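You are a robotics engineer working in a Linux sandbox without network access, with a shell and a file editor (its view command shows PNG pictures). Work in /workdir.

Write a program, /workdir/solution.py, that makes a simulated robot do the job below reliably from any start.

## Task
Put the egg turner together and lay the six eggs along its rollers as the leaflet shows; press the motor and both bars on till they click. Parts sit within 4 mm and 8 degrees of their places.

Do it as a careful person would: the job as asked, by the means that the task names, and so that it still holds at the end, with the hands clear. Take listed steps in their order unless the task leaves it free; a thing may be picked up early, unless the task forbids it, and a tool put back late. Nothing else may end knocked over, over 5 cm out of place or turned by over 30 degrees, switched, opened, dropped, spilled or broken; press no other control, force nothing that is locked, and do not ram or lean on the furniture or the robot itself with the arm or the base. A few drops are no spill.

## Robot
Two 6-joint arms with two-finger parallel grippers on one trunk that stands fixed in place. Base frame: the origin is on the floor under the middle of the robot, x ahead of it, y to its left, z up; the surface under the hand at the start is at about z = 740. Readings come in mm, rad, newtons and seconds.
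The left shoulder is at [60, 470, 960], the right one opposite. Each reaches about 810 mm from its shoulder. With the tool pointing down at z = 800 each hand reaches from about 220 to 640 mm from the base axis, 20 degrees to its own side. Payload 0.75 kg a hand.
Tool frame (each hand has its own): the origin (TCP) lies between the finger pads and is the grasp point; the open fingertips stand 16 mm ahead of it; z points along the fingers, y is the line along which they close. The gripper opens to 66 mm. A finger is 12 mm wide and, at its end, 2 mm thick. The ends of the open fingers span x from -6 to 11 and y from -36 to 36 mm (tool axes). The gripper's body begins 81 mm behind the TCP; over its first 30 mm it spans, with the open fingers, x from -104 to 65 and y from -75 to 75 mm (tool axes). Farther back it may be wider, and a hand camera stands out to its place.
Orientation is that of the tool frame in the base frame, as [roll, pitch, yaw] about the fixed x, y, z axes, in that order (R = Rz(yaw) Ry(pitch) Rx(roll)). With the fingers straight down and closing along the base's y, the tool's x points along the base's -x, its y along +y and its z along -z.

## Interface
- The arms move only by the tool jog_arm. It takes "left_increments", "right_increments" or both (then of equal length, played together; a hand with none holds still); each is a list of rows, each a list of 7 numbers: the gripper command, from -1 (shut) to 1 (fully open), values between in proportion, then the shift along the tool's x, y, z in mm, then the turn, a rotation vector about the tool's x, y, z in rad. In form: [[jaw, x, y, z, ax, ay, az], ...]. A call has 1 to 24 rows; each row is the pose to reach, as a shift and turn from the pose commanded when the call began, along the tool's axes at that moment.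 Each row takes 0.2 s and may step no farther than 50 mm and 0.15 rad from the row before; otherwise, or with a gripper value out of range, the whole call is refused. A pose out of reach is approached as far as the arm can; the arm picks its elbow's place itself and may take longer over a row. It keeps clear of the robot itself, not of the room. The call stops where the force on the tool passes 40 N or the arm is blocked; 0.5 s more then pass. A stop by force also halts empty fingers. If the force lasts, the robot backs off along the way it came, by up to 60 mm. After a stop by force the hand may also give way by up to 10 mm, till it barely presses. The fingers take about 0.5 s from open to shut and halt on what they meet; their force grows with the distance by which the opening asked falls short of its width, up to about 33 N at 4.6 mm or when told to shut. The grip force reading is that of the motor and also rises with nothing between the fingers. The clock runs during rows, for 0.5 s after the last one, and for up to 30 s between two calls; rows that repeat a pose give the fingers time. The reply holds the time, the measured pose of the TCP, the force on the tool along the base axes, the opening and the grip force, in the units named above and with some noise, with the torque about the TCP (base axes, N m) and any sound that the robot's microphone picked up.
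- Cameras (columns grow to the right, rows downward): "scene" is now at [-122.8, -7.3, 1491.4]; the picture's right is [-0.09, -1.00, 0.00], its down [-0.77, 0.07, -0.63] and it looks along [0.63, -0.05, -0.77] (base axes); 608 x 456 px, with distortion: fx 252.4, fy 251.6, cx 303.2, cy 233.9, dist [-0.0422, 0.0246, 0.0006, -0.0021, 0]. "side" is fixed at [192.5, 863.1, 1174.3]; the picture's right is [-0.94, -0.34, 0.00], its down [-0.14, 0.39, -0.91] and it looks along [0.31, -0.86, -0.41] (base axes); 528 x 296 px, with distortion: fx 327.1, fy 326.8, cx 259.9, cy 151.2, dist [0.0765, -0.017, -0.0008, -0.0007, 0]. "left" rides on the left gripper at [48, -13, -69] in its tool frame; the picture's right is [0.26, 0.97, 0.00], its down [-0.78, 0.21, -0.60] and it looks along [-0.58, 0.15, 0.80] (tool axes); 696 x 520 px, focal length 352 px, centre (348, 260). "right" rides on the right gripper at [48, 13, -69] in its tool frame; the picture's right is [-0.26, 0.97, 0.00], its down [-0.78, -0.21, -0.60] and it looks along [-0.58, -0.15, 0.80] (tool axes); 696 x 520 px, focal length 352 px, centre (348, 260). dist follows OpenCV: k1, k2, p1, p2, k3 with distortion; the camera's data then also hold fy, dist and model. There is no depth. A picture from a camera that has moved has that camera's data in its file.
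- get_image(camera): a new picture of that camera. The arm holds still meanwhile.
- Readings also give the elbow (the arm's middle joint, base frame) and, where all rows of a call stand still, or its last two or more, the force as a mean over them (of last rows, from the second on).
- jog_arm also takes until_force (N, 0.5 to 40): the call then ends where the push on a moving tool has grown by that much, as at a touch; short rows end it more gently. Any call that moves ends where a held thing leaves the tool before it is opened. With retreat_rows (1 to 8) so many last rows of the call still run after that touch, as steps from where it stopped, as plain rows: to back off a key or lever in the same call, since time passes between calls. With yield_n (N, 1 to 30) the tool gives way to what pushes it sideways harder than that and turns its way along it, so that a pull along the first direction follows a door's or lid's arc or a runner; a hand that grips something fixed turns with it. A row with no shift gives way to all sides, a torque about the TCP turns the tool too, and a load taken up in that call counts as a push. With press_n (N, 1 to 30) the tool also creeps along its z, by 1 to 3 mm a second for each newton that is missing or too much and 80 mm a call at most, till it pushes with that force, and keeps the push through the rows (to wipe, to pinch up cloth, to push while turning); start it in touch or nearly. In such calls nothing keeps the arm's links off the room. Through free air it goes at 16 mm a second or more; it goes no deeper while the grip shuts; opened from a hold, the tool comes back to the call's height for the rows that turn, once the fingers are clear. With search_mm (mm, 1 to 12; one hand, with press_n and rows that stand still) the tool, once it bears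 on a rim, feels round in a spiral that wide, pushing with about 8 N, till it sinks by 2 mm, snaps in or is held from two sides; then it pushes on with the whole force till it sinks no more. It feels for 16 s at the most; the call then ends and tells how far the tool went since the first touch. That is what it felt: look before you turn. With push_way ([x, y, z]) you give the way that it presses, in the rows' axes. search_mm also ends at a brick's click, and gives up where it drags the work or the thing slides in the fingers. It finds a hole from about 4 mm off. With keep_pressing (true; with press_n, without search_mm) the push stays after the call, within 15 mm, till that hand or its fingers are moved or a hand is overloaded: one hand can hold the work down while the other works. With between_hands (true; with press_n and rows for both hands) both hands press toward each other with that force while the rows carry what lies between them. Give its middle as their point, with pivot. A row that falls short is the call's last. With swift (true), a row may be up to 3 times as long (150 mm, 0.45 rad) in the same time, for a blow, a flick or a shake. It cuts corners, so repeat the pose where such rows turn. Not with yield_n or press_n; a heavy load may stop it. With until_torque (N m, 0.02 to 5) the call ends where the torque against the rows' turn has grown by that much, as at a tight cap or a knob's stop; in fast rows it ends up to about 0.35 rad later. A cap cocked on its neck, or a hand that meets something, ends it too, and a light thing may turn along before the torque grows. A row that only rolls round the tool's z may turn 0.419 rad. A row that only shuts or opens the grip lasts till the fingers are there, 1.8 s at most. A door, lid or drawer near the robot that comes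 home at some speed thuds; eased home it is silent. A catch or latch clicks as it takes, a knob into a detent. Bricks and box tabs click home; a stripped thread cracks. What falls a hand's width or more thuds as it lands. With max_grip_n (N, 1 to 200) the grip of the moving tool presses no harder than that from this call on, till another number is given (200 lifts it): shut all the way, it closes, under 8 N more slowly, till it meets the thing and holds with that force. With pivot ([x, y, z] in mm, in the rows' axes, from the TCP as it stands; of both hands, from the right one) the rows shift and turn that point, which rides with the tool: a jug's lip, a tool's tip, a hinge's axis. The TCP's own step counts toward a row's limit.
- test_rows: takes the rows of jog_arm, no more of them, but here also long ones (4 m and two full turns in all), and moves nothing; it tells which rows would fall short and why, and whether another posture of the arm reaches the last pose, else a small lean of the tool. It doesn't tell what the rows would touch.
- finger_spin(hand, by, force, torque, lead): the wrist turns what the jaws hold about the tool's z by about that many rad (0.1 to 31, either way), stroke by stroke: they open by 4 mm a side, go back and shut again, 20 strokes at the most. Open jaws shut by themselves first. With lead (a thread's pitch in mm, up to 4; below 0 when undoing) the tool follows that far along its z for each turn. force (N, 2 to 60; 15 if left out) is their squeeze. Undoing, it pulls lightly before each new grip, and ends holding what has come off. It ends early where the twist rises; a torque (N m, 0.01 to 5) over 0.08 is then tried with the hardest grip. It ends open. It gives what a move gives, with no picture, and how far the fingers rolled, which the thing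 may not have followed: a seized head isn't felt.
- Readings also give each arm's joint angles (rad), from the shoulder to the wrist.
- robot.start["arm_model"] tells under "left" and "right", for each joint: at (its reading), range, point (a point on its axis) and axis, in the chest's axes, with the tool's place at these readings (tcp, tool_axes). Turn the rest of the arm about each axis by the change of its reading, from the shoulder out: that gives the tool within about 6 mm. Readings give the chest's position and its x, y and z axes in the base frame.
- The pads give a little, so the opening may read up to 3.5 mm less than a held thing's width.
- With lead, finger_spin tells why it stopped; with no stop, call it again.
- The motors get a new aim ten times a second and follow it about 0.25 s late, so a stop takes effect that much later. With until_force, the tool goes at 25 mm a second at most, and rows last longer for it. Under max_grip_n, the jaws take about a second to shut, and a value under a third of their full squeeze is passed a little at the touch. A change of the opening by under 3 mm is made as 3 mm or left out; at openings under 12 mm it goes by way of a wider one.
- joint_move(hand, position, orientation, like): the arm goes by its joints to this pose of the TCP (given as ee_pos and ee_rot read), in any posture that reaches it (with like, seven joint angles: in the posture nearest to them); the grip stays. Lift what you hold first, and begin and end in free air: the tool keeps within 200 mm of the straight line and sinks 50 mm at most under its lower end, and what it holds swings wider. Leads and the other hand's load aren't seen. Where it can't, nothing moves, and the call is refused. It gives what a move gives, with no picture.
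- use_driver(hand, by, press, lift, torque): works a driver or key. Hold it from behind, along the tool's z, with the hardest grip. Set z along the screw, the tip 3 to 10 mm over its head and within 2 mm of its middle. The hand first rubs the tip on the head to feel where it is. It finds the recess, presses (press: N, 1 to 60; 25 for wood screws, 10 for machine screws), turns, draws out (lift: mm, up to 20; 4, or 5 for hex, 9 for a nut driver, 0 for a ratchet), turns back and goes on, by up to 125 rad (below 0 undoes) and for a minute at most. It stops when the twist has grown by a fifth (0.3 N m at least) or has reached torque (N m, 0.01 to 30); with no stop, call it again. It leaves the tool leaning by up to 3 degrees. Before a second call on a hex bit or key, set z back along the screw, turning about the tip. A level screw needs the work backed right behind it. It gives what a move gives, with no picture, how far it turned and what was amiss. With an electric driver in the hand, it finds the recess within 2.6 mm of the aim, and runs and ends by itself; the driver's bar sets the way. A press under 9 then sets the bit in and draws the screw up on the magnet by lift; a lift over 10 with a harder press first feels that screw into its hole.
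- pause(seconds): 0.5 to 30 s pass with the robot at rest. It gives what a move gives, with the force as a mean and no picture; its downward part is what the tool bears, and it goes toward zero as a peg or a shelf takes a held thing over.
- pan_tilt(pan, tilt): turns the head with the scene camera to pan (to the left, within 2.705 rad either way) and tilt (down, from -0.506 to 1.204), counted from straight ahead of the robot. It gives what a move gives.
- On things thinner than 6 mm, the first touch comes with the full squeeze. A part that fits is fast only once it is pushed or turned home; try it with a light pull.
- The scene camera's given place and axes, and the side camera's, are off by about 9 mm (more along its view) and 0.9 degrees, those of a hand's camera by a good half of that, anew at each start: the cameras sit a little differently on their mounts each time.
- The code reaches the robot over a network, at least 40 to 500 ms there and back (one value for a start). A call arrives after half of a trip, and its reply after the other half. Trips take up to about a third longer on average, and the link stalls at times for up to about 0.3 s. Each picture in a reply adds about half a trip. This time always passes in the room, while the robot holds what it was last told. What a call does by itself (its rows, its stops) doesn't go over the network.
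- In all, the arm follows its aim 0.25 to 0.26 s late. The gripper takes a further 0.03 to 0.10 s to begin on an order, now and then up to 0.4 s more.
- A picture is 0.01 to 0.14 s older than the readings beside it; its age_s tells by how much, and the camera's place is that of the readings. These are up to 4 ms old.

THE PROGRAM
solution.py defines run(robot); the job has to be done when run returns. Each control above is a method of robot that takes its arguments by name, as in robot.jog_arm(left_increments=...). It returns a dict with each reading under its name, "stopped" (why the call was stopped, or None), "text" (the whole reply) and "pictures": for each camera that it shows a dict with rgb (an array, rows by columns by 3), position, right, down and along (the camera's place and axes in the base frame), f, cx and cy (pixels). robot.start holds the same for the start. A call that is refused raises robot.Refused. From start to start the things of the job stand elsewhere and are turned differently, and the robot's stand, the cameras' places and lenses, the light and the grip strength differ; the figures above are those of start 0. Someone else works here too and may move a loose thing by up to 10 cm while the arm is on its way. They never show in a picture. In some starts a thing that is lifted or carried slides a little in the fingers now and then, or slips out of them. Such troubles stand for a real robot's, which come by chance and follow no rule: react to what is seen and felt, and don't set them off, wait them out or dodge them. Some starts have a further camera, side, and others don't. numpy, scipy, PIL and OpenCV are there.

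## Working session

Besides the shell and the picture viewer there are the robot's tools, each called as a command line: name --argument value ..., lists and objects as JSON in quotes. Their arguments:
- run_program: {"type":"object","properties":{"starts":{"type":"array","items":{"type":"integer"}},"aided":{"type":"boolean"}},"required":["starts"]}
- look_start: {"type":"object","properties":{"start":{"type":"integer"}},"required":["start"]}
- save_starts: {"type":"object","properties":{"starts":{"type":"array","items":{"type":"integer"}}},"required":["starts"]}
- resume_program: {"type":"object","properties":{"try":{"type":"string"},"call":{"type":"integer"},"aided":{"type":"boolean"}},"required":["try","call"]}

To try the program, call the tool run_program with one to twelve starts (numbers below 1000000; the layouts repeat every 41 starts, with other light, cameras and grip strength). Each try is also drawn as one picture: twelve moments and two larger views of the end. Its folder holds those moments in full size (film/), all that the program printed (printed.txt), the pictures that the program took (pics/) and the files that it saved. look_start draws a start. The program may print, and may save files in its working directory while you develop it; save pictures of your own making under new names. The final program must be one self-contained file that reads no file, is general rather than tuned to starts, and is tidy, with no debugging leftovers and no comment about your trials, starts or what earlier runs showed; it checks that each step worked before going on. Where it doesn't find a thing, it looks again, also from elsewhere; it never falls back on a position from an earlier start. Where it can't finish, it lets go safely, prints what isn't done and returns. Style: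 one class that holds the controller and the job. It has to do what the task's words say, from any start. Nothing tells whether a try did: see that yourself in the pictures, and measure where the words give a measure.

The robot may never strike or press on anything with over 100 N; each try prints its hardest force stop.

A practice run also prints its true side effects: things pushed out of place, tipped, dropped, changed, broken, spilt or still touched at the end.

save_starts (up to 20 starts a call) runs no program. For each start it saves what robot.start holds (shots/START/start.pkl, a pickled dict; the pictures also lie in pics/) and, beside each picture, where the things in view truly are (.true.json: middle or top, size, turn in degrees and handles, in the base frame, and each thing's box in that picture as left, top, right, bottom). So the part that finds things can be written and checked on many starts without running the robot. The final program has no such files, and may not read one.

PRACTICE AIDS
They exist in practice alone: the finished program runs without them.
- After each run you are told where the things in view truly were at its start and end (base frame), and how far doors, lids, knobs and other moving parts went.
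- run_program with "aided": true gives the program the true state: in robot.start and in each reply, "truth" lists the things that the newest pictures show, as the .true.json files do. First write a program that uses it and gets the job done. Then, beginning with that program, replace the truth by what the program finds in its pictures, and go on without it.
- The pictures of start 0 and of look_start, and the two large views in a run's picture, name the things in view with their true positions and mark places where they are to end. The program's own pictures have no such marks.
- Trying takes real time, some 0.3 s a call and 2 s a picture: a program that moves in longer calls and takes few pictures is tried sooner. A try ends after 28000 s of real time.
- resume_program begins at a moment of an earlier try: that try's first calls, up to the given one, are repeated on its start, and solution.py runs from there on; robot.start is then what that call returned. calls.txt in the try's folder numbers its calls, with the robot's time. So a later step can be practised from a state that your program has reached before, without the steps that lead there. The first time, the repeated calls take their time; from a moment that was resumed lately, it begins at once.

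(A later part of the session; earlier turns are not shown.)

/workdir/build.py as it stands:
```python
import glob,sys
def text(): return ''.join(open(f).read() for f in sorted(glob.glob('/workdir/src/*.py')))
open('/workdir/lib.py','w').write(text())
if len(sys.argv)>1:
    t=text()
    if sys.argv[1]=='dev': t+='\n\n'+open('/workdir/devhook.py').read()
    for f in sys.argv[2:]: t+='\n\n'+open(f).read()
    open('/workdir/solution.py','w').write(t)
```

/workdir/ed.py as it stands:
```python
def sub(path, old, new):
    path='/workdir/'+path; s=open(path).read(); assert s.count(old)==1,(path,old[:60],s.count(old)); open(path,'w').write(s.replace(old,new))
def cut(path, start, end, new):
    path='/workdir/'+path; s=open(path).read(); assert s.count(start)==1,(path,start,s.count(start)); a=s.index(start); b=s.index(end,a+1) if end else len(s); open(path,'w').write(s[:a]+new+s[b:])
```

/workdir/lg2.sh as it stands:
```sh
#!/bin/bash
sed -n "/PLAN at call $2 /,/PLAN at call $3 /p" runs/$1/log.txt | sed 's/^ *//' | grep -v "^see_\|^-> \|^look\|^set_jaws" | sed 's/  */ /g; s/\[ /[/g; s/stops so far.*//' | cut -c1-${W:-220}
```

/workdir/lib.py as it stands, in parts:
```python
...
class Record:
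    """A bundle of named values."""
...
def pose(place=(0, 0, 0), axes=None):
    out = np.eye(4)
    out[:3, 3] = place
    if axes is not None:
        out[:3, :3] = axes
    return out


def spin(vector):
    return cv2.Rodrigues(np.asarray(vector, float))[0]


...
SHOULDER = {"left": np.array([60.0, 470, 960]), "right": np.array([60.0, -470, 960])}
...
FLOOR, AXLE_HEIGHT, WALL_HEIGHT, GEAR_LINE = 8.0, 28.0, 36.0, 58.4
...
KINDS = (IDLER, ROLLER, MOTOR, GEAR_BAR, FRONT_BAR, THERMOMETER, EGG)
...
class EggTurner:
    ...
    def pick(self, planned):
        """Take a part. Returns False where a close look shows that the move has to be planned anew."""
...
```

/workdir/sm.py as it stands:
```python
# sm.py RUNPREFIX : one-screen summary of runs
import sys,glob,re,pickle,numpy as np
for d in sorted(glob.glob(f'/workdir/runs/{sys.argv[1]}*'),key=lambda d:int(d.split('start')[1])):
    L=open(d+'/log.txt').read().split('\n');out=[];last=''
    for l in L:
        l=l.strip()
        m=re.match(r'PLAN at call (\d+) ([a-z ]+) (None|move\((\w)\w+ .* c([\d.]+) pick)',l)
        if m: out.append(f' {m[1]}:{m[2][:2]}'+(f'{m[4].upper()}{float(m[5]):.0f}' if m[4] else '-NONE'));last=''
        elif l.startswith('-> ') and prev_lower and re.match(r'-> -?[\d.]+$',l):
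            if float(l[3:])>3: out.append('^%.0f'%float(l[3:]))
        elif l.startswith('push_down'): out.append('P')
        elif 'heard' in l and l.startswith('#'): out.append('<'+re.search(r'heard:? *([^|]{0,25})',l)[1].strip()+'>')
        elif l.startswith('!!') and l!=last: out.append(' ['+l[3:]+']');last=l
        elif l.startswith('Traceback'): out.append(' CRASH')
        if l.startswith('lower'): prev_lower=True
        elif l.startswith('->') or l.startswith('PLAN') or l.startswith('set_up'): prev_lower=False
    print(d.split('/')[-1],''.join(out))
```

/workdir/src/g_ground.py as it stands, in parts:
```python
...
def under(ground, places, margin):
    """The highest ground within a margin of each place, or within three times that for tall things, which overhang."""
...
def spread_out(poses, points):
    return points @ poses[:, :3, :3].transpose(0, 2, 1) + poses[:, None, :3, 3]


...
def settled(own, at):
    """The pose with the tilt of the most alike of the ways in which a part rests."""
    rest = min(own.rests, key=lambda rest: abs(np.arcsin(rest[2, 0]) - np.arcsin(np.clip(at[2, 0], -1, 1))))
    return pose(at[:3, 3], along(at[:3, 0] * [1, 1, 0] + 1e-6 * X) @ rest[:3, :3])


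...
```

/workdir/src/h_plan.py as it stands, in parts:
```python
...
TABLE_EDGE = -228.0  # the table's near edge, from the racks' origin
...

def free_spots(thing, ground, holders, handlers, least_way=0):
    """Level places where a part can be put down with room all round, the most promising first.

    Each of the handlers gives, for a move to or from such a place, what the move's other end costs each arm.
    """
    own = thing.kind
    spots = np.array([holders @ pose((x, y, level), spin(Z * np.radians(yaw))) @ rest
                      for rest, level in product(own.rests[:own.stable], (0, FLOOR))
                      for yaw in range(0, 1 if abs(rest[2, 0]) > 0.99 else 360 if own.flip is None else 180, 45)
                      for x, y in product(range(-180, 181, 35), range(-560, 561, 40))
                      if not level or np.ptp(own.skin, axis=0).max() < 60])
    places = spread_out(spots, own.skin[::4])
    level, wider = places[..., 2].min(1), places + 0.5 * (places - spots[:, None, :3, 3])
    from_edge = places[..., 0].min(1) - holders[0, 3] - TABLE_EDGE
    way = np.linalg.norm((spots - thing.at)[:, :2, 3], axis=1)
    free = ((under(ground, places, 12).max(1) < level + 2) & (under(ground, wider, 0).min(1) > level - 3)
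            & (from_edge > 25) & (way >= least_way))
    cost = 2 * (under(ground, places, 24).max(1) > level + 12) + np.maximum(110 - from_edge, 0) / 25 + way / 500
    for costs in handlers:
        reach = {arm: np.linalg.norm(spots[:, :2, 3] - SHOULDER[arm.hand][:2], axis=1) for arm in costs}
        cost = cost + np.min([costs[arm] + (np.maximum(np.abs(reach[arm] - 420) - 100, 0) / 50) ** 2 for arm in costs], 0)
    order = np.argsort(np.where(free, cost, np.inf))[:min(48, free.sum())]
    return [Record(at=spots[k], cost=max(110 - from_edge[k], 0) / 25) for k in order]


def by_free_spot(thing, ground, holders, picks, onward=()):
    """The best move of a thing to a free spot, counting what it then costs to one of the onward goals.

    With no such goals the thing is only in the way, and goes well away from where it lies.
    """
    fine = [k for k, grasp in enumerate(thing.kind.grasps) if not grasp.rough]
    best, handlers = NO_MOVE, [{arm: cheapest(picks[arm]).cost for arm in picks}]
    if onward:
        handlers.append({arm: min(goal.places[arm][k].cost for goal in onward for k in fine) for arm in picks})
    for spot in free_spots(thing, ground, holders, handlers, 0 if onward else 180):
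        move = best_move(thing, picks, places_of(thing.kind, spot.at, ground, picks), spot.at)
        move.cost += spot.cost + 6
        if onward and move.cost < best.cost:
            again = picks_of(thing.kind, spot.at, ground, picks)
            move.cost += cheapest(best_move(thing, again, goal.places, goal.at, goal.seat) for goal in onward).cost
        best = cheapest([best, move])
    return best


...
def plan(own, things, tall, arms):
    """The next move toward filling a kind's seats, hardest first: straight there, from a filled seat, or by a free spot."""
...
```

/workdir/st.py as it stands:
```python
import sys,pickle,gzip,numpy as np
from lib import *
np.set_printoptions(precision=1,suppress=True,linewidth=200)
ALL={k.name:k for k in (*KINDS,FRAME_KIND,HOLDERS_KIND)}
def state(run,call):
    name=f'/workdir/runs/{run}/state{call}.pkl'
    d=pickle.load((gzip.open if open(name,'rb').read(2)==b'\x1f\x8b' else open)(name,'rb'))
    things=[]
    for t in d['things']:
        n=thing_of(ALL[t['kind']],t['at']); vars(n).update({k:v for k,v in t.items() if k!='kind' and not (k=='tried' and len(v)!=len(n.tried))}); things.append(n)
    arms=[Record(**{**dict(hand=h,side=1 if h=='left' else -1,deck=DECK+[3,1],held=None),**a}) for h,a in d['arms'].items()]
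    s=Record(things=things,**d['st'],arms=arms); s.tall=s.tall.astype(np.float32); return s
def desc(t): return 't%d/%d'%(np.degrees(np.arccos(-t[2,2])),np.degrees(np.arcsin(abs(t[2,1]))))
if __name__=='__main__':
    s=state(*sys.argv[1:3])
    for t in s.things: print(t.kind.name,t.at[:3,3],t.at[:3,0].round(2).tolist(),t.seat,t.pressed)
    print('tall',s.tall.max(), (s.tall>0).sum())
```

```bash
cd /workdir && python - <<'E'
from ed import sub,cut
cut('src/h_plan.py','def free_spots(','def by_free_spot(','''def free_spots(thing, ground, holders, handlers, least_way=0):
    """Level places where a part can be put down with room all round: as it lies, or in a pose that it keeps well.

    Each of the handlers gives, for a move to or from such a place, what the move's other end costs each arm.
    """
    own, best = thing.kind, []
    lies = np.argmin([abs(rest[2, 0] - settled(own, thing.at)[2, 0]) for rest in own.rests])
    for rest in (own.rests[k] for k in {*range(own.stable), lies}):
        spots = np.array([holders @ pose((x, y, level), spin(Z * np.radians(yaw))) @ rest
                          for level in ((0, FLOOR) if np.ptp(own.skin, axis=0).max() < 60 else (0,))
                          for yaw in range(0, 1 if abs(rest[2, 0]) > 0.99 else 360 if own.flip is None or rest[2, 0] else 180, 45)
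                          for x, y in product(range(-180, 181, 35), range(-560, 561, 40))])
        places = spread_out(spots, own.skin[::4])
        level, wider = places[..., 2].min(1), places + 0.5 * (places - spots[:, None, :3, 3])
        from_edge = places[..., 0].min(1) - holders[0, 3] - TABLE_EDGE
        way = np.linalg.norm((spots - thing.at)[:, :2, 3], axis=1)
        free = ((under(ground, places, 12).max(1) < level + 2) & (under(ground, wider, 0).min(1) > level - 3)
                & (from_edge > 25) & (way >= least_way))
        risk = np.maximum(110 - from_edge, 0) / 25
        cost = 2 * (under(ground, places, 24).max(1) > level + 12) + risk + way / 500
        for costs in handlers:
            reach = {arm: np.linalg.norm(spots[:, :2, 3] - SHOULDER[arm.hand][:2], axis=1) for arm in costs}
            cost += np.min([costs[arm] + (np.maximum(np.abs(reach[arm] - 420) - 100, 0) / 50) ** 2 for arm in costs], 0)
        best += [Record(at=spots[k], cost=risk[k]) for k in np.argsort(np.where(free, cost, np.inf))[:min(48, free.sum())]]
    return best


''')
E
grep -n "def settled" -A14 src/g_ground.py; grep -n "def lying" -A12 src/g_ground.py; python build.py; cat > t19.py <<'E'
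from st import *
import time
for a in sys.argv[1:]:
    run,call=a.split('@')
    s=state(run,call);t=time.time()
    own=[k for k in KINDS if len({x.seat for x in s.things if x.kind is k and x.seat is not None})<len(k.seats)][0]
    m=plan(own,s.things,s.tall,s.arms)
    print(run,call,own.name,*( (m.arm.hand,m.thing.at[:3,3],m.goal[:3,3],m.goal[2,0].round(2),m.seat,'g%d c%.1f'%(m.grasp,m.cost),desc(m.pick.tool),'l%.1f'%m.pick.lift) if m else ('None',)),'%.1fs'%(time.time()-t))
E
python t19.py 038_start35@288 038_start37@188 038_start24@202 038_start24@220 038_start31@519 038_start36@470 038_start37@725
```

```text
171:def settled(own, at):
172-    """The pose with the tilt of the most alike of the ways in which a part rests."""
173-    rest = min(own.rests, key=lambda rest: abs(np.arcsin(rest[2, 0]) - np.arcsin(np.clip(at[2, 0], -1, 1))))
174-    return pose(at[:3, 3], along(at[:3, 0] * [1, 1, 0] + 1e-6 * X) @ rest[:3, :3])
175-
176-
177-def true_axis(own, at, views, others):
178-    """One picture does not tell how an egg is pitched, but each gives a plane that holds its axis."""
179-    planes = 0.003 * (np.eye(3) - np.outer(at[:3, 0], at[:3, 0]))
180-    for view in views:
181-        seen = refit(own, at, [view], others, 4, (0.01, 0.2, 0.2), upturned(own, at)[:3, :3])
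182-        if seen.score > 0.7 and seen.count > 25:
183-            normal = unit(np.cross(seen.at[:3, 3] - view.camera[:3, 3], seen.at[:3, 0]))
184-            planes = planes + np.outer(normal, normal)
185-    axis = np.linalg.eigh(planes)[1][:, 0]
247:def lying(own):
248-    """All the ways in which a part may lie, with its middle over the origin."""
249-    yaws = np.radians(np.arange(0, 360, own.yaw_step))
250-    poses = [pose(axes=spin(Z * yaw)) @ rest for rest in own.rests
251-             for yaw in (yaws[:1] if own.round and abs(rest[2, 0]) > 0.99 else
252-                         yaws[yaws < np.pi] if own.flip is not None and abs(rest[2, 0]) < 0.01 else yaws)]
253-    return [shifted(at, apply(at, own.middle) * [-1, -1, 0] + Z * TABLE) for at in poses]
254-
255-
256-def search(own, wanted, views, things, allowed, least=SURE):
257-    """Find up to wanted parts of a kind: by their outline in the mosaic of their colour, then by their edges."""
258-    poses = lying(own)
259-    heights = [apply(at, own.middle)[2] for at in poses]
038_start35 288 idler gear left [198.  454.1 752.6] [417.2 457.4 752.4] -0.75 None g89 c53.1 t37/1 l0.0 12.6s
038_start37 188 idler gear left [324.7 231.9 752.9] [428.  -62.  761.4] 0.0 None g56 c17.9 t19/12 l0.0 16.4s
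038_start24 202 idler gear left [616.7  48.7 753.1] [392.  -22.  761.4] 0.0 None g0 c10.1 t37/0 l0.0 18.1s
038_start24 220 idler gear right [591.9 -29.6 752.8] [ 495.8 -502.3  753.4] 0.0 None g124 c29.9 t38/34 l0.4 12.5s
038_start31 519 thermometer right [ 656.6 -350.8  766.7] [286.4  -9.6 765. ] 1.0 None g2 c13.5 t13/0 l0.0 2.3s
038_start36 470 thermometer right [ 635.  -273.3  765.7] [ 322.5 -110.6  765. ] 1.0 None g2 c9.9 t11/0 l0.0 1.8s
038_start37 725 thermometer right [ 485.3 -315.4  762.5] [ 459.4 -542.2  760. ] 0.0 None g29 c15.3 t38/1 l0.0 3.2s
```

```bash
cd /workdir && ./lg2.sh 038_start24 70 106 | cut -c1-150 | grep -v "^refit\|^travel left <.300" | sed -n 9,100p; ls runs/038_start24/views | head -0; grep -n "look V" runs/038_start24/log.txt | sed -n 32,40p
```

```text
#74 jog_arm r 9 F [-6.8 -3.9 2.1] w 65.9 0.1 
miss [-3.9 -2. -8.1] [-9.9 16.1 4.4]
SEEN True idler gear[616.1 50.4 753.2] x [0.15, 0.99, 0.0] seat None TRUE [615, 51, 753] yaw 171 tilt 0
recognise idler gear[625.2 2. 753.8] V27 (t=220)
SEEN True idler gear[623.8 2.2 753.2] x [-0.97, 0.25, -0.0] seat None TRUE [623, 4, 753] yaw 78 tilt 0
#76 jog_arm r 1 F [-6. -3.8 1.7] w 23.1 0.0 
travel right <[615.8 -13.2 795.5] t53> (t=223)
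#77 jog_arm r 15 F [-9.2 -4.6 2.4] w 23.1 0.0 
miss [0.1 -0.6 0.9] [0.5 1.8 -0.4]
SEEN True idler gear[624. 2.7 753.1] x [-0.98, 0.22, -0.0] seat None TRUE [623, 4, 753] yaw 78 tilt 0
#79 jog_arm r 1 F [-9.3 -5.2 3. ] w 23.1 0.0 
line_up right <[616.5 -13. 786.4] t53> [[3.5 0. 16. ]] 1.00 (t=229)
glide right <[616.5 -13. 790.9] t53> 
#80 jog_arm r 4 F [-9.9 -5.5 2.5] w 23.1 0.0 
miss [1. -1.5 -0.2] [-3.6 -5.4 6.6]
glide right <[616.5 -13. 789.4] t53> 
#81 jog_arm r 3 F [-2.9 -2.4 1.5] w 23.1 0.1 
miss [0.6 -0.5 -0.3] [-4.5 1.7 -3.5]
lower right <[616.5 -13. 770. ] t53> (t=232)
glide right <[616.5 -13. 770. ] t53> 
#82 jog_arm r 7 F [-7.2 -3.7 3.1] w 23.1 0.1 
miss [2.8 2. 12.8] [11.7 -14.3 -1.4]
line_up right <[616.5 -13. 786.4] t53> [[3.5 0. 16. ]] 1.00 (t=234)
glide right <[616.5 -13. 790.9] t53> 
#83 jog_arm r 6 F [10.4 5. -4.9] w 23.1 0.1 
miss [1.9 0.7 6. ] [0.1 -14. 2.5]
glide right <[616.5 -13. 789.4] t53> 
#84 jog_arm r 6 F [-9.9 -5.2 3.1] w 23.1 0.1 
miss [-2.1 -1.1 -6.7] [-6.7 9.8 0.1]
glide right <[616.5 -13. 787.9] t53> 
#85 jog_arm r 5 F [-3. -1.8 0.2] w 23.1 0.0 
miss [2.4 1. 3.4] [3.1 -2.5 -2.9]
glide right <[616.5 -13. 786.4] t53> 
#86 jog_arm r 4 F [8.8 4. -2.7] w 23.1 0.1 
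miss [0.9 0.8 2.2] [1.8 0.4 -2.6]
lower right <[616.5 -13. 770. ] t53> (t=242)
glide right <[616.5 -13. 770. ] t53> 
#87 jog_arm r 8 F [-6.6 -3.3 3.3] w 23.1 0.1 
miss [2.3 1.6 13. ] [15. -14.3 -3.6]
!! the fingers met something beside the idler gear
!! STEP Trouble the fingers met something beside the idler gear 
glide right <[618.8 -11.3 865. ] t54> (t=245)
#88 jog_arm r 12 F [6.8 4.5 -2.4] w 23.1 0.1 
miss [1. -0.6 5.9] [0.7 -9.5 -3.2]
PLAN at call 88 idler gear move(left idler gear[624. 2.7 753.1] [393.2 458. 753.4] g144 c35.6 pick6.1 o35 place2.1 l0.5) seatNone 8.1s
pick move(left idler gear[624. 2.7 753.1] [393.2 458. 753.4] g144 c35.6 pick6.1 o35 place2.1 l0.5) seatNone (t=248)
#89 jog_arm l 1 F [-0. 0.3 -0.3] w 65.9 0.0 
travel right <[300. -500. 990.] t0> (t=258)
#90 jog_arm r 18 F [8.9 3.2 -0.6] w 23.1 0.1 
#91 jog_arm r 18 F [6.6 0.9 0.3] w 23.1 0.0 
#92 jog_arm r 18 F [5.3 0.2 0.3] w 23.1 0.0 
miss [0.5 0.2 -1.7] [3. 0.3 -0.2]
travel left <[593.3 46.4 865. ] t40> (t=272)
#93 jog_arm l 19 F [-3.8 1.3 -1.4] w 65.9 0.0 
#94 jog_arm l 19 F [-6.9 2.5 1. ] w 65.9 0.1 
#95 jog_arm l 18 F [-5.4 4.5 1.3] w 65.9 0.0 
miss [0.4 0.3 0.8] [-0.3 -3.7 -2.7]
glide left <[593.3 46.4 810.1] t40> (t=286)
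#96 jog_arm l 9 F [2.6 -1. 1.6] w 65.9 0.1 
miss [-0.7 -0.6 1. ] [-2.1 -1.7 0.2]
SEEN True idler gear[615.9 49.2 753.4] x [0.15, 0.99, 0.0] seat None TRUE [615, 51, 753] yaw 171 tilt 0
recognise idler gear[624. 2.7 753.1] V29 (t=288)
SEEN True idler gear[624.3 1.9 753.3] x [-0.98, 0.22, -0.0] seat None TRUE [623, 4, 753] yaw 78 tilt 0
travel left <[615.2 16.7 791.9] t40> (t=288)
#98 jog_arm l 11 F [-9.5 7.2 1.3] w 65.9 0.1 
miss [-0.8 0.6 -1.3] [2.1 0.5 -1.3]
SEEN True idler gear[623.7 2.1 753.3] x [-0.98, 0.22, -0.0] seat None TRUE [623, 4, 753] yaw 78 tilt 0
#100 jog_arm l 1 F [-9.5 7.3 1.8] w 35.1 0.0 
line_up left <[614.7 17. 782.9] t40> [[3.5 0. 16. ]] 1.00 (t=295)
glide left <[614.7 17. 787.4] t40> 
#101 jog_arm l 4 F [1.9 -1.5 2.3] w 35.1 0.0 
miss [0.2 -0.4 -0.4] [-0.4 -3.6 -5.7]
lower left <[614.7 17. 768.7] t40> (t=297)
glide left <[614.7 17. 768.7] t40> 
#102 jog_arm l 7 F [-8.4 6.4 1.2] w 35.1 0.1 
miss [0.7 -0.7 1.4] [-2.2 -5.4 -2.4]
glide left <[614.7 17. 767.4] t40> 
#103 jog_arm l 3 F [2.7 -1.7 1.8] w 35.1 0.0 
miss [0.9 0.4 -0.6] [1.2 0.7 6.4]
#104 jog_arm l 1 F [-0.6 0.2 1.5] w 0.0 22.9 
#105 jog_arm l 1 F [-2.2 1.4 1.5] w 35.1 0.2 
!! the idler gear is not in the fingers
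!! STEP Trouble the idler gear is not in the fingers 
glide left <[614.8 17.3 865. ] t40> (t=303)
#106 jog_arm l 13 F [5.6 -4.1 -2.4] w 35.1 0.1 
miss [1.4 0.3 8.1] [-5.5 -7.7 6.2]
PLAN at call 106 idler gear move(right idler gear[623.7 2.1 753.3] [495.8 -502.3 753.4] g128 c26.9 pick8.2 o23 place0.4 l0.5) seatNone 9.0s
325:  look V31
362:    look V32
375:    look V33
391:    look V34
395:    look V35
399:    look V36
403:    look V37
407:    look V38
411:    look V39
```

```bash
cd /workdir && python build.py dev
```

```text
(no output)
```

run_program --starts '[32,34,35,78,42,49,52,56]' --aided true

```text
start 32: the program ran to its end; ended at 2358 s after 1066 calls; force stops 0; side effects: none; picture: runs/040_start32/film.png
truly, at the start (base frame, mm): egg roller middle [443.0, 247.0, 768.0], turned -90.0 degrees; egg roller middle [443.0, 198.0, 768.0], turned -90.0 degrees; egg roller middle [635.0, 167.0, 758.0], turned -177.0 degrees; egg roller middle [443.0, 102.0, 768.0], turned -90.0 degrees; idler gear middle [513.0, 345.0, 753.0], turned -96.0 degrees; idler gear middle [634.0, 310.0, 753.0], turned 120.0 degrees; idler gear middle [462.0, 329.0, 753.0], turned -141.0 degrees; dial thermometer middle [419.0, -376.0, 758.0], turned -135.0 degrees; pullet egg middle [651.0, -100.0, 760.0], turned -94.0 degrees; pullet egg middle [326.0, -255.0, 759.0], turned -53.0 degrees; pullet egg middle [539.0, -566.0, 760.0], turned -59.0 degrees; pullet egg middle [645.0, -219.0, 760.0], turned 37.0 degrees; pullet egg middle [501.0, -365.0, 767.0], turned 145.0 degrees; pullet egg middle [630.0, -435.0, 760.0], turned -103.0 degrees; turner motor middle [294.0, -312.0, 761.0], turned 31.0 degrees; wide gear bar middle [296.0, -116.0,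 747.0], turned -95.0 degrees
truly, at the end (base frame, mm): egg roller middle [449.0, -2.0, 768.0], turned -90.0 degrees; egg roller middle [449.0, -114.0, 768.0], turned -90.0 degrees; egg roller middle [449.0, -59.0, 768.0], turned -90.0 degrees; egg roller middle [449.0, -171.0, 768.0], turned -90.0 degrees; idler gear middle [524.0, -86.0, 768.0], turned -90.0 degrees; idler gear middle [523.0, -143.0, 768.0], turned -90.0 degrees; idler gear middle [523.0, -31.0, 768.0], turned 90.0 degrees; dial thermometer middle [560.0, -27.0, 769.0], turned 82.0 degrees; pullet egg middle [409.0, -143.0, 786.0], turned -89.0 degrees; pullet egg middle [406.0, -30.0, 786.0], turned -90.0 degrees; pullet egg middle [472.0, -30.0, 786.0], turned -90.0 degrees; pullet egg middle [407.0, -87.0, 786.0], turned -90.0 degrees; pullet egg middle [471.0, -87.0, 787.0], turned -90.0 degrees; pullet egg middle [473.0, -143.0, 786.0], turned -89.0 degrees; turner motor middle [547.0, -199.0, 769.0], turned -90.0 degrees; wide gear bar middle [524.0, -101.0, 792.0], turned 90.0 degrees
Trouble: the idler gear did not stay where it was put
Trouble: the motor slipped out of the fingers
Done.
calls 1066 views 229 t 2358.2 cpu 155 MB 376

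start 34: the program ran to its end; ended at 1889 s after 848 calls; force stops 0; side effects: none; picture: runs/040_start34/film.png
truly, at the start (base frame, mm): egg roller middle [443.0, 297.0, 768.0], turned -90.0 degrees; egg roller middle [443.0, 248.0, 768.0], turned -90.0 degrees; egg roller middle [443.0, 201.0, 768.0], turned -90.0 degrees; egg roller middle [443.0, 152.0, 768.0], turned -90.0 degrees; idler gear middle [630.0, 118.0, 753.0], turned -5.0 degrees; idler gear middle [634.0, 14.0, 753.0], turned 125.0 degrees; idler gear middle [623.0, 368.0, 753.0], turned 129.0 degrees; dial thermometer middle [332.0, -446.0, 758.0], turned 151.0 degrees; pullet egg middle [641.0, -130.0, 760.0], turned -116.0 degrees; pullet egg middle [433.0, -397.0, 768.0], turned 169.0 degrees; pullet egg middle [535.0, -521.0, 760.0], turned 96.0 degrees; pullet egg middle [456.0, -509.0, 760.0], turned -75.0 degrees; pullet egg middle [706.0, -355.0, 760.0], turned -149.0 degrees; pullet egg middle [620.0, -294.0, 760.0], turned 175.0 degrees; turner motor middle [303.0, -240.0, 761.0], turned 157.0 degrees; wide gear bar middle [312.0, -38.0, 747.0], turned -88.0 degrees
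truly, at the end (base frame, mm): egg roller middle [448.0, -8.0, 768.0], turned -90.0 degrees; egg roller middle [449.0, 48.0, 768.0], turned -90.0 degrees; egg roller middle [447.0, -64.0, 768.0], turned -90.0 degrees; egg roller middle [448.0, -121.0, 768.0], turned -90.0 degrees; idler gear middle [523.0, 19.0, 768.0], turned -90.0 degrees; idler gear middle [524.0, -92.0, 768.0], turned -90.0 degrees; idler gear middle [525.0, -36.0, 768.0], turned 90.0 degrees; dial thermometer middle [561.0, 24.0, 769.0], turned 164.0 degrees; pullet egg middle [409.0, -92.0, 786.0], turned -89.0 degrees; pullet egg middle [473.0, 20.0, 786.0], turned -90.0 degrees; pullet egg middle [407.0, 20.0, 786.0], turned -89.0 degrees; pullet egg middle [472.0, -36.0, 787.0], turned -90.0 degrees; pullet egg middle [407.0, -36.0, 787.0], turned -90.0 degrees; pullet egg middle [473.0, -92.0, 786.0], turned -90.0 degrees; turner motor middle [547.0, -148.0, 769.0], turned -90.0 degrees; wide gear bar middle [524.0, -50.0, 792.0], turned 90.0 degrees
Trouble: the idler gear is not where it was
Done.
calls 848 views 172 t 1889.2 cpu 100 MB 380

start 35: the program ran to its end; ended at 1687 s after 791 calls; force stops 0; side effects: none; picture: runs/040_start35/film.png
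truly, at the start (base frame, mm): egg roller middle [393.0, 247.0, 768.0], turned -90.0 degrees; egg roller middle [393.0, 198.0, 768.0], turned -90.0 degrees; egg roller middle [393.0, 151.0, 768.0], turned -90.0 degrees; egg roller middle [523.0, 389.0, 758.0], turned -70.0 degrees; idler gear middle [563.0, -27.0, 753.0], turned 108.0 degrees; idler gear middle [424.0, 45.0, 752.0], turned -116.0 degrees; idler gear middle [372.0, 336.0, 753.0], turned 4.0 degrees; dial thermometer middle [592.0, -411.0, 758.0], turned -95.0 degrees; pullet egg middle [255.0, -504.0, 760.0], turned 179.0 degrees; pullet egg middle [504.0, -303.0, 767.0], turned 76.0 degrees; pullet egg middle [593.0, -141.0, 760.0], turned -92.0 degrees; pullet egg middle [349.0, -285.0, 760.0], turned -64.0 degrees; pullet egg middle [591.0, -319.0, 760.0], turned 42.0 degrees; pullet egg middle [344.0, -497.0, 760.0], turned -1.0 degrees; turner motor middle [251.0, -314.0, 761.0], turned 36.0 degrees; wide gear bar middle [260.0, -122.0, 747.0], turned -86.0 degrees
truly, at the end (base frame, mm): egg roller middle [397.0, -58.0, 768.0], turned -90.0 degrees; egg roller middle [398.0, -114.0, 768.0], turned -90.0 degrees; egg roller middle [399.0, -170.0, 768.0], turned -90.0 degrees; egg roller middle [399.0, -2.0, 768.0], turned -90.0 degrees; idler gear middle [474.0, -142.0, 768.0], turned 90.0 degrees; idler gear middle [474.0, -30.0, 768.0], turned 90.0 degrees; idler gear middle [474.0, -86.0, 768.0], turned 90.0 degrees; dial thermometer middle [511.0, -26.0, 769.0], turned -66.0 degrees; pullet egg middle [356.0, -86.0, 787.0], turned -90.0 degrees; pullet egg middle [422.0, -86.0, 787.0], turned -88.0 degrees; pullet egg middle [357.0, -142.0, 786.0], turned -90.0 degrees; pullet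 egg middle [358.0, -30.0, 786.0], turned -90.0 degrees; pullet egg middle [422.0, -142.0, 786.0], turned -91.0 degrees; pullet egg middle [423.0, -30.0, 786.0], turned -90.0 degrees; turner motor middle [497.0, -198.0, 769.0], turned -90.0 degrees; wide gear bar middle [474.0, -100.0, 792.0], turned -90.0 degrees
Trouble: the idler gear is not where it was
Done.
calls 791 views 160 t 1686.8 cpu 97 MB 386

start 78: the program ran to its end; ended at 1732 s after 775 calls; force stops 0; side effects: none; picture: runs/040_start78/film.png
truly, at the start (base frame, mm): egg roller middle [443.0, 247.0, 768.0], turned -90.0 degrees; egg roller middle [443.0, 198.0, 768.0], turned -90.0 degrees; egg roller middle [443.0, 151.0, 768.0], turned -90.0 degrees; egg roller middle [443.0, 102.0, 768.0], turned -90.0 degrees; idler gear middle [322.0, 233.0, 752.0], turned -124.0 degrees; idler gear middle [650.0, 232.0, 753.0], turned 89.0 degrees; idler gear middle [620.0, 278.0, 753.0], turned 109.0 degrees; dial thermometer middle [519.0, -350.0, 766.0], turned -142.0 degrees; pullet egg middle [400.0, -337.0, 759.0], turned 93.0 degrees; pullet egg middle [553.0, -547.0, 760.0], turned -61.0 degrees; pullet egg middle [642.0, -278.0, 760.0], turned -55.0 degrees; pullet egg middle [628.0, -187.0, 760.0], turned 158.0 degrees; pullet egg middle [434.0, -369.0, 768.0], turned 11.0 degrees; pullet egg middle [383.0, -540.0, 760.0], turned -129.0 degrees; turner motor middle [305.0, -297.0, 761.0], turned 65.0 degrees; wide gear bar middle [275.0, -94.0, 747.0], turned -89.0 degrees
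truly, at the end (base frame, mm): egg roller middle [449.0, -2.0, 768.0], turned -90.0 degrees; egg roller middle [449.0, -58.0, 768.0], turned -90.0 degrees; egg roller middle [448.0, -171.0, 768.0], turned -90.0 degrees; egg roller middle [448.0, -114.0, 768.0], turned -90.0 degrees; idler gear middle [523.0, -142.0, 768.0], turned -90.0 degrees; idler gear middle [524.0, -86.0, 768.0], turned -91.0 degrees; idler gear middle [523.0, -30.0, 768.0], turned -91.0 degrees; dial thermometer middle [561.0, -27.0, 769.0], turned 134.0 degrees; pullet egg middle [473.0, -30.0, 786.0], turned 91.0 degrees; pullet egg middle [473.0, -142.0, 786.0], turned -90.0 degrees; pullet egg middle [407.0, -86.0, 786.0], turned -90.0 degrees; pullet egg middle [408.0, -142.0, 786.0], turned -91.0 degrees; pullet egg middle [473.0, -86.0, 786.0], turned -90.0 degrees; pullet egg middle [408.0, -30.0, 787.0], turned -90.0 degrees; turner motor middle [547.0, -198.0, 769.0], turned -90.0 degrees; wide gear bar middle [524.0, -100.0, 792.0], turned 90.0 degrees
Done.
calls 775 views 151 t 1731.8 cpu 121 MB 372

start 42: the program ran to its end; ended at 1966 s after 844 calls; force stops 0; side effects: none; picture: runs/040_start42/film.png
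truly, at the start (base frame, mm): egg roller middle [443.0, 197.0, 768.0], turned -90.0 degrees; egg roller middle [443.0, 148.0, 768.0], turned -90.0 degrees; egg roller middle [443.0, 101.0, 768.0], turned -90.0 degrees; egg roller middle [443.0, 52.0, 768.0], turned -90.0 degrees; idler gear middle [655.0, 84.0, 753.0], turned -90.0 degrees; idler gear middle [344.0, 256.0, 753.0], turned 14.0 degrees; idler gear middle [394.0, 276.0, 753.0], turned 40.0 degrees; dial thermometer middle [384.0, -377.0, 758.0], turned -51.0 degrees; pullet egg middle [633.0, -118.0, 760.0], turned 64.0 degrees; pullet egg middle [290.0, -391.0, 760.0], turned -75.0 degrees; pullet egg middle [645.0, -343.0, 760.0], turned 176.0 degrees; pullet egg middle [578.0, -342.0, 768.0], turned -173.0 degrees; pullet egg middle [327.0, -556.0, 760.0], turned -61.0 degrees; pullet egg middle [613.0, -432.0, 759.0], turned -10.0 degrees; turner motor middle [413.0, -610.0, 761.0], turned -73.0 degrees; wide gear bar middle [308.0, -176.0, 747.0], turned -86.0 degrees
truly, at the end (base frame, mm): egg roller middle [445.0, -109.0, 768.0], turned -91.0 degrees; egg roller middle [444.0, -165.0, 768.0], turned -91.0 degrees; egg roller middle [444.0, -221.0, 768.0], turned -91.0 degrees; egg roller middle [447.0, -52.0, 768.0], turned -91.0 degrees; idler gear middle [520.0, -81.0, 768.0], turned 89.0 degrees; idler gear middle [521.0, -137.0, 768.0], turned -91.0 degrees; idler gear middle [521.0, -193.0, 768.0], turned 90.0 degrees; dial thermometer middle [558.0, -78.0, 769.0], turned 92.0 degrees; pullet egg middle [404.0, -192.0, 787.0], turned -91.0 degrees; pullet egg middle [469.0, -193.0, 787.0], turned -91.0 degrees; pullet egg middle [403.0, -136.0, 786.0], turned -90.0 degrees;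 pullet egg middle [469.0, -137.0, 786.0], turned -91.0 degrees; pullet egg middle [471.0, -80.0, 786.0], turned -91.0 degrees; pullet egg middle [404.0, -80.0, 786.0], turned 89.0 degrees; turner motor middle [542.0, -249.0, 769.0], turned -91.0 degrees; wide gear bar middle [521.0, -151.0, 792.0], turned 90.0 degrees
Trouble: the idler gear did not stay where it was put
Done.
calls 844 views 172 t 1965.9 cpu 123 MB 392

start 49: the program ran to its end; ended at 1935 s after 835 calls; force stops 0; side effects: none; picture: runs/040_start49/film.png
truly, at the start (base frame, mm): egg roller middle [443.0, 247.0, 768.0], turned -90.0 degrees; egg roller middle [443.0, 198.0, 768.0], turned -90.0 degrees; egg roller middle [482.0, 375.0, 758.0], turned 45.0 degrees; egg roller middle [443.0, 102.0, 768.0], turned -90.0 degrees; idler gear middle [631.0, 55.0, 753.0], turned -16.0 degrees; idler gear middle [633.0, 117.0, 753.0], turned -6.0 degrees; idler gear middle [651.0, 182.0, 753.0], turned -52.0 degrees; dial thermometer middle [466.0, -468.0, 766.0], turned 167.0 degrees; pullet egg middle [640.0, -159.0, 760.0], turned 168.0 degrees; pullet egg middle [601.0, -526.0, 760.0], turned -104.0 degrees; pullet egg middle [628.0, -300.0, 760.0], turned 158.0 degrees; pullet egg middle [695.0, -460.0, 760.0], turned -77.0 degrees; pullet egg middle [337.0, -319.0, 760.0], turned 65.0 degrees; pullet egg middle [513.0, -309.0, 768.0], turned 179.0 degrees; turner motor middle [321.0, -490.0, 761.0], turned 43.0 degrees; wide gear bar middle [290.0, -75.0, 747.0], turned -96.0 degrees
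truly, at the end (base frame, mm): egg roller middle [450.0, -1.0, 768.0], turned -90.0 degrees; egg roller middle [450.0, -57.0, 768.0], turned -90.0 degrees; egg roller middle [448.0, -114.0, 768.0], turned -90.0 degrees; egg roller middle [448.0, -170.0, 768.0], turned -90.0 degrees; idler gear middle [525.0, -142.0, 768.0], turned 90.0 degrees; idler gear middle [524.0, -86.0, 768.0], turned -90.0 degrees; idler gear middle [524.0, -30.0, 768.0], turned 89.0 degrees; dial thermometer middle [562.0, -27.0, 769.0], turned -72.0 degrees; pullet egg middle [407.0, -142.0, 786.0], turned -90.0 degrees; pullet egg middle [408.0, -29.0, 786.0], turned -90.0 degrees; pullet egg middle [473.0, -142.0, 786.0], turned -90.0 degrees; pullet egg middle [407.0, -85.0, 786.0], turned -90.0 degrees; pullet egg middle [473.0, -29.0, 786.0], turned -90.0 degrees; pullet egg middle [473.0, -86.0, 786.0], turned -90.0 degrees; turner motor middle [547.0, -198.0, 769.0], turned -90.0 degrees; wide gear bar middle [525.0, -100.0, 792.0], turned 90.0 degrees
Done.
calls 835 views 161 t 1935.2 cpu 108 MB 371

start 52: the program ran to its end; ended at 2511 s after 1051 calls; force stops 0; side effects: none; picture: runs/040_start52/film.png
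truly, at the start (base frame, mm): egg roller middle [580.0, 437.0, 758.0], turned 121.0 degrees; egg roller middle [443.0, 298.0, 768.0], turned -90.0 degrees; egg roller middle [443.0, 251.0, 768.0], turned -90.0 degrees; egg roller middle [443.0, 202.0, 768.0], turned -90.0 degrees; idler gear middle [632.0, 51.0, 753.0], turned -87.0 degrees; idler gear middle [706.0, 278.0, 753.0], turned 101.0 degrees; idler gear middle [624.0, 198.0, 753.0], turned -117.0 degrees; dial thermometer middle [441.0, -357.0, 766.0], turned 179.0 degrees; pullet egg middle [628.0, -104.0, 760.0], turned -5.0 degrees; pullet egg middle [638.0, -322.0, 760.0], turned 100.0 degrees; pullet egg middle [404.0, -185.0, 760.0], turned -12.0 degrees; pullet egg middle [448.0, -433.0, 760.0], turned -4.0 degrees; pullet egg middle [533.0, -458.0, 760.0], turned -80.0 degrees; pullet egg middle [657.0, -257.0, 759.0], turned 14.0 degrees; turner motor middle [302.0, -194.0, 761.0], turned -79.0 degrees; wide gear bar middle [288.0, 13.0, 747.0], turned -91.0 degrees
truly, at the end (base frame, mm): egg roller middle [449.0, 98.0, 768.0], turned -90.0 degrees; egg roller middle [449.0, 42.0, 768.0], turned -90.0 degrees; egg roller middle [449.0, -14.0, 768.0], turned -90.0 degrees; egg roller middle [448.0, -70.0, 768.0], turned -90.0 degrees; idler gear middle [525.0, -42.0, 768.0], turned 90.0 degrees; idler gear middle [524.0, 14.0, 768.0], turned 90.0 degrees; idler gear middle [523.0, 70.0, 768.0], turned -90.0 degrees; dial thermometer middle [561.0, 74.0, 769.0], turned -129.0 degrees; pullet egg middle [408.0, -42.0, 786.0], turned -90.0 degrees; pullet egg middle [408.0, 14.0, 786.0], turned -90.0 degrees; pullet egg middle [409.0, 70.0, 786.0], turned -89.0 degrees; pullet egg middle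 [471.0, 70.0, 786.0], turned -90.0 degrees; pullet egg middle [473.0, -42.0, 786.0], turned -90.0 degrees; pullet egg middle [473.0, 14.0, 787.0], turned -90.0 degrees; turner motor middle [547.0, -98.0, 769.0], turned -90.0 degrees; wide gear bar middle [524.0, 0.0, 792.0], turned -90.0 degrees
Trouble: the roller slipped out of the fingers
Trouble: the roller is not where it was
Trouble: the right arm was stopped
Done.
calls 1051 views 243 t 2510.5 cpu 150 MB 382

start 56: the program ran to its end; ended at 1666 s after 756 calls; force stops 0; side effects: none; picture: runs/040_start56/film.png
truly, at the start (base frame, mm): egg roller middle [512.0, 326.0, 762.0], turned -22.0 degrees; egg roller middle [443.0, 199.0, 768.0], turned -90.0 degrees; egg roller middle [443.0, 151.0, 768.0], turned -90.0 degrees; egg roller middle [443.0, 103.0, 768.0], turned -90.0 degrees; idler gear middle [422.0, 324.0, 753.0], turned 95.0 degrees; idler gear middle [696.0, 221.0, 752.0], turned 17.0 degrees; idler gear middle [617.0, -112.0, 753.0], turned 93.0 degrees; dial thermometer middle [346.0, -472.0, 760.0], turned -176.0 degrees; pullet egg middle [462.0, -436.0, 767.0], turned 95.0 degrees; pullet egg middle [603.0, -354.0, 759.0], turned 135.0 degrees; pullet egg middle [391.0, -303.0, 759.0], turned 114.0 degrees; pullet egg middle [627.0, -207.0, 760.0], turned -88.0 degrees; pullet egg middle [366.0, -544.0, 760.0], turned 119.0 degrees; pullet egg middle [514.0, -529.0, 760.0], turned -112.0 degrees; turner motor middle [305.0, -326.0, 761.0], turned -5.0 degrees; wide gear bar middle [279.0, -102.0, 747.0], turned -87.0 degrees
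truly, at the end (base frame, mm): egg roller middle [449.0, -58.0, 768.0], turned -90.0 degrees; egg roller middle [449.0, -2.0, 768.0], turned -90.0 degrees; egg roller middle [449.0, -170.0, 768.0], turned -90.0 degrees; egg roller middle [449.0, -114.0, 768.0], turned -90.0 degrees; idler gear middle [524.0, -30.0, 768.0], turned 90.0 degrees; idler gear middle [524.0, -142.0, 768.0], turned -89.0 degrees; idler gear middle [524.0, -86.0, 768.0], turned 90.0 degrees; dial thermometer middle [562.0, -26.0, 769.0], turned -85.0 degrees; pullet egg middle [473.0, -30.0, 786.0], turned -90.0 degrees; pullet egg middle [408.0, -86.0, 787.0], turned -90.0 degrees; pullet egg middle [407.0, -30.0, 787.0], turned 91.0 degrees; pullet egg middle [406.0, -142.0, 786.0], turned -90.0 degrees; pullet egg middle [472.0, -86.0, 786.0], turned -90.0 degrees; pullet egg middle [472.0, -142.0, 786.0], turned -90.0 degrees; turner motor middle [547.0, -198.0, 769.0], turned -90.0 degrees; wide gear bar middle [524.0, -100.0, 792.0], turned 90.0 degrees
Done.
calls 756 views 144 t 1665.5 cpu 93 MB 363
```

```bash
cd /workdir && rm -rf runs/040_start*/pics && python sm.py 040 2>&1 | sed 's/\[STEP [^]]*\]//g' | cut -c1-700
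```

```text
040_start32  70:idL4 101:idL7 129:idR1 160:idL8 [the idler gear did not stay where it was put]  281:idR0 321:roL21 356:roR3 386:roR9 416:roL4 445:roL2 474:roL1 510:moR0 [the motor slipped out of the fingers]  573:moR0P<snap> 627:wiR1P<snap> 684:naL1P<snap> 742:thR3^12 792:egR1 822:egR5 851:egR0 883:egR0 916:egR1 942:egR0 974:egR2 1006:egR6 1046:egR1
040_start34  71:idL9 [the idler gear is not where it was]  129:idL6 157:idR6 190:idL4 230:roL4 258:roL2 286:roL1 315:roL1 349:moR1P<snap> 403:wiR2^11^12P^4<snap> 477:naL1^10^9^9^9P<snap> 569:thR13 600:thL4^8 651:egR3 679:egR1 708:egR1 739:egR1 769:egR2 800:egR5
040_start35  71:idR4 [the idler gear is not where it was]  131:idR4 157:idL3 186:idL4 221:roR4 250:roL3 280:roL1 308:roL1 345:moR0P<snap> 404:wiR0^11P<snap> 469:naL2P<snap> 534:thR2 577:egR0 615:egR0 648:egR0 678:egR0 712:egR1 742:egR1
040_start42  73:idL22 101:idR1 129:idL7 [the idler gear did not stay where it was put]  210:idR0 237:idL7 273:idR0 316:roR2 343:roR3 371:roR6 400:roL6 438:moR0P<snap> 491:wiR0P<snap> 545:naR1P<snap> 602:thR2^10 645:egR0 674:egR0 704:egR0 734:egR0 764:egR1 794:egR3
040_start49  70:idL4 103:idL9 133:idR1 162:idL10 195:idR0 236:roR3 265:roR9 286:roL4 314:roL2 341:roL1 376:moR0P<snap> 438:wiR1P<snap> 496:naL1P<snap> 555:thR3^13 603:egR1 637:egR0 669:egR0 700:egR1 726:egR1 758:egR1 787:egR6
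040_start52  109:idL7 139:idL6 165:idL15 191:idR2 237:roL2 265:roL1 [the roller slipped out of the fingers]  371:roL1 399:roL1 429:roL0 [the roller is not where it was]  521:roL1 561:moR2 [the right arm was stopped]  572:moR2P<snap> 627:wiR3P^5<snap> 688:naL0P<snap> 742:thR11 770:thL3 808:egR10 841:egR4 872:egR3 906:egR1 937:egR3 966:egR6 998:egR10
040_start56  70:idR3 98:idL3 128:idL15 162:idR1 207:roR3 234:roR7 261:roL2 295:roL1 333:moR0P<snap> 390:wiR1^3P<snap> 446:naL1P<snap> 511:thR7 560:egR1 590:egR0 622:egR0 651:egR0 684:egR0 714:egR1
040_start78  70:idL5 101:idL9 127:idR1 159:idL18 188:idR0 230:roR3 257:roR8 284:roL2 313:roL1^14 356:moR0^4P<snap> 419:wiR1P<snap> 473:naL1P<snap> 534:thR3 575:egR1 607:egR0 637:egR0 667:egR0 699:egR1 730:egR7
```

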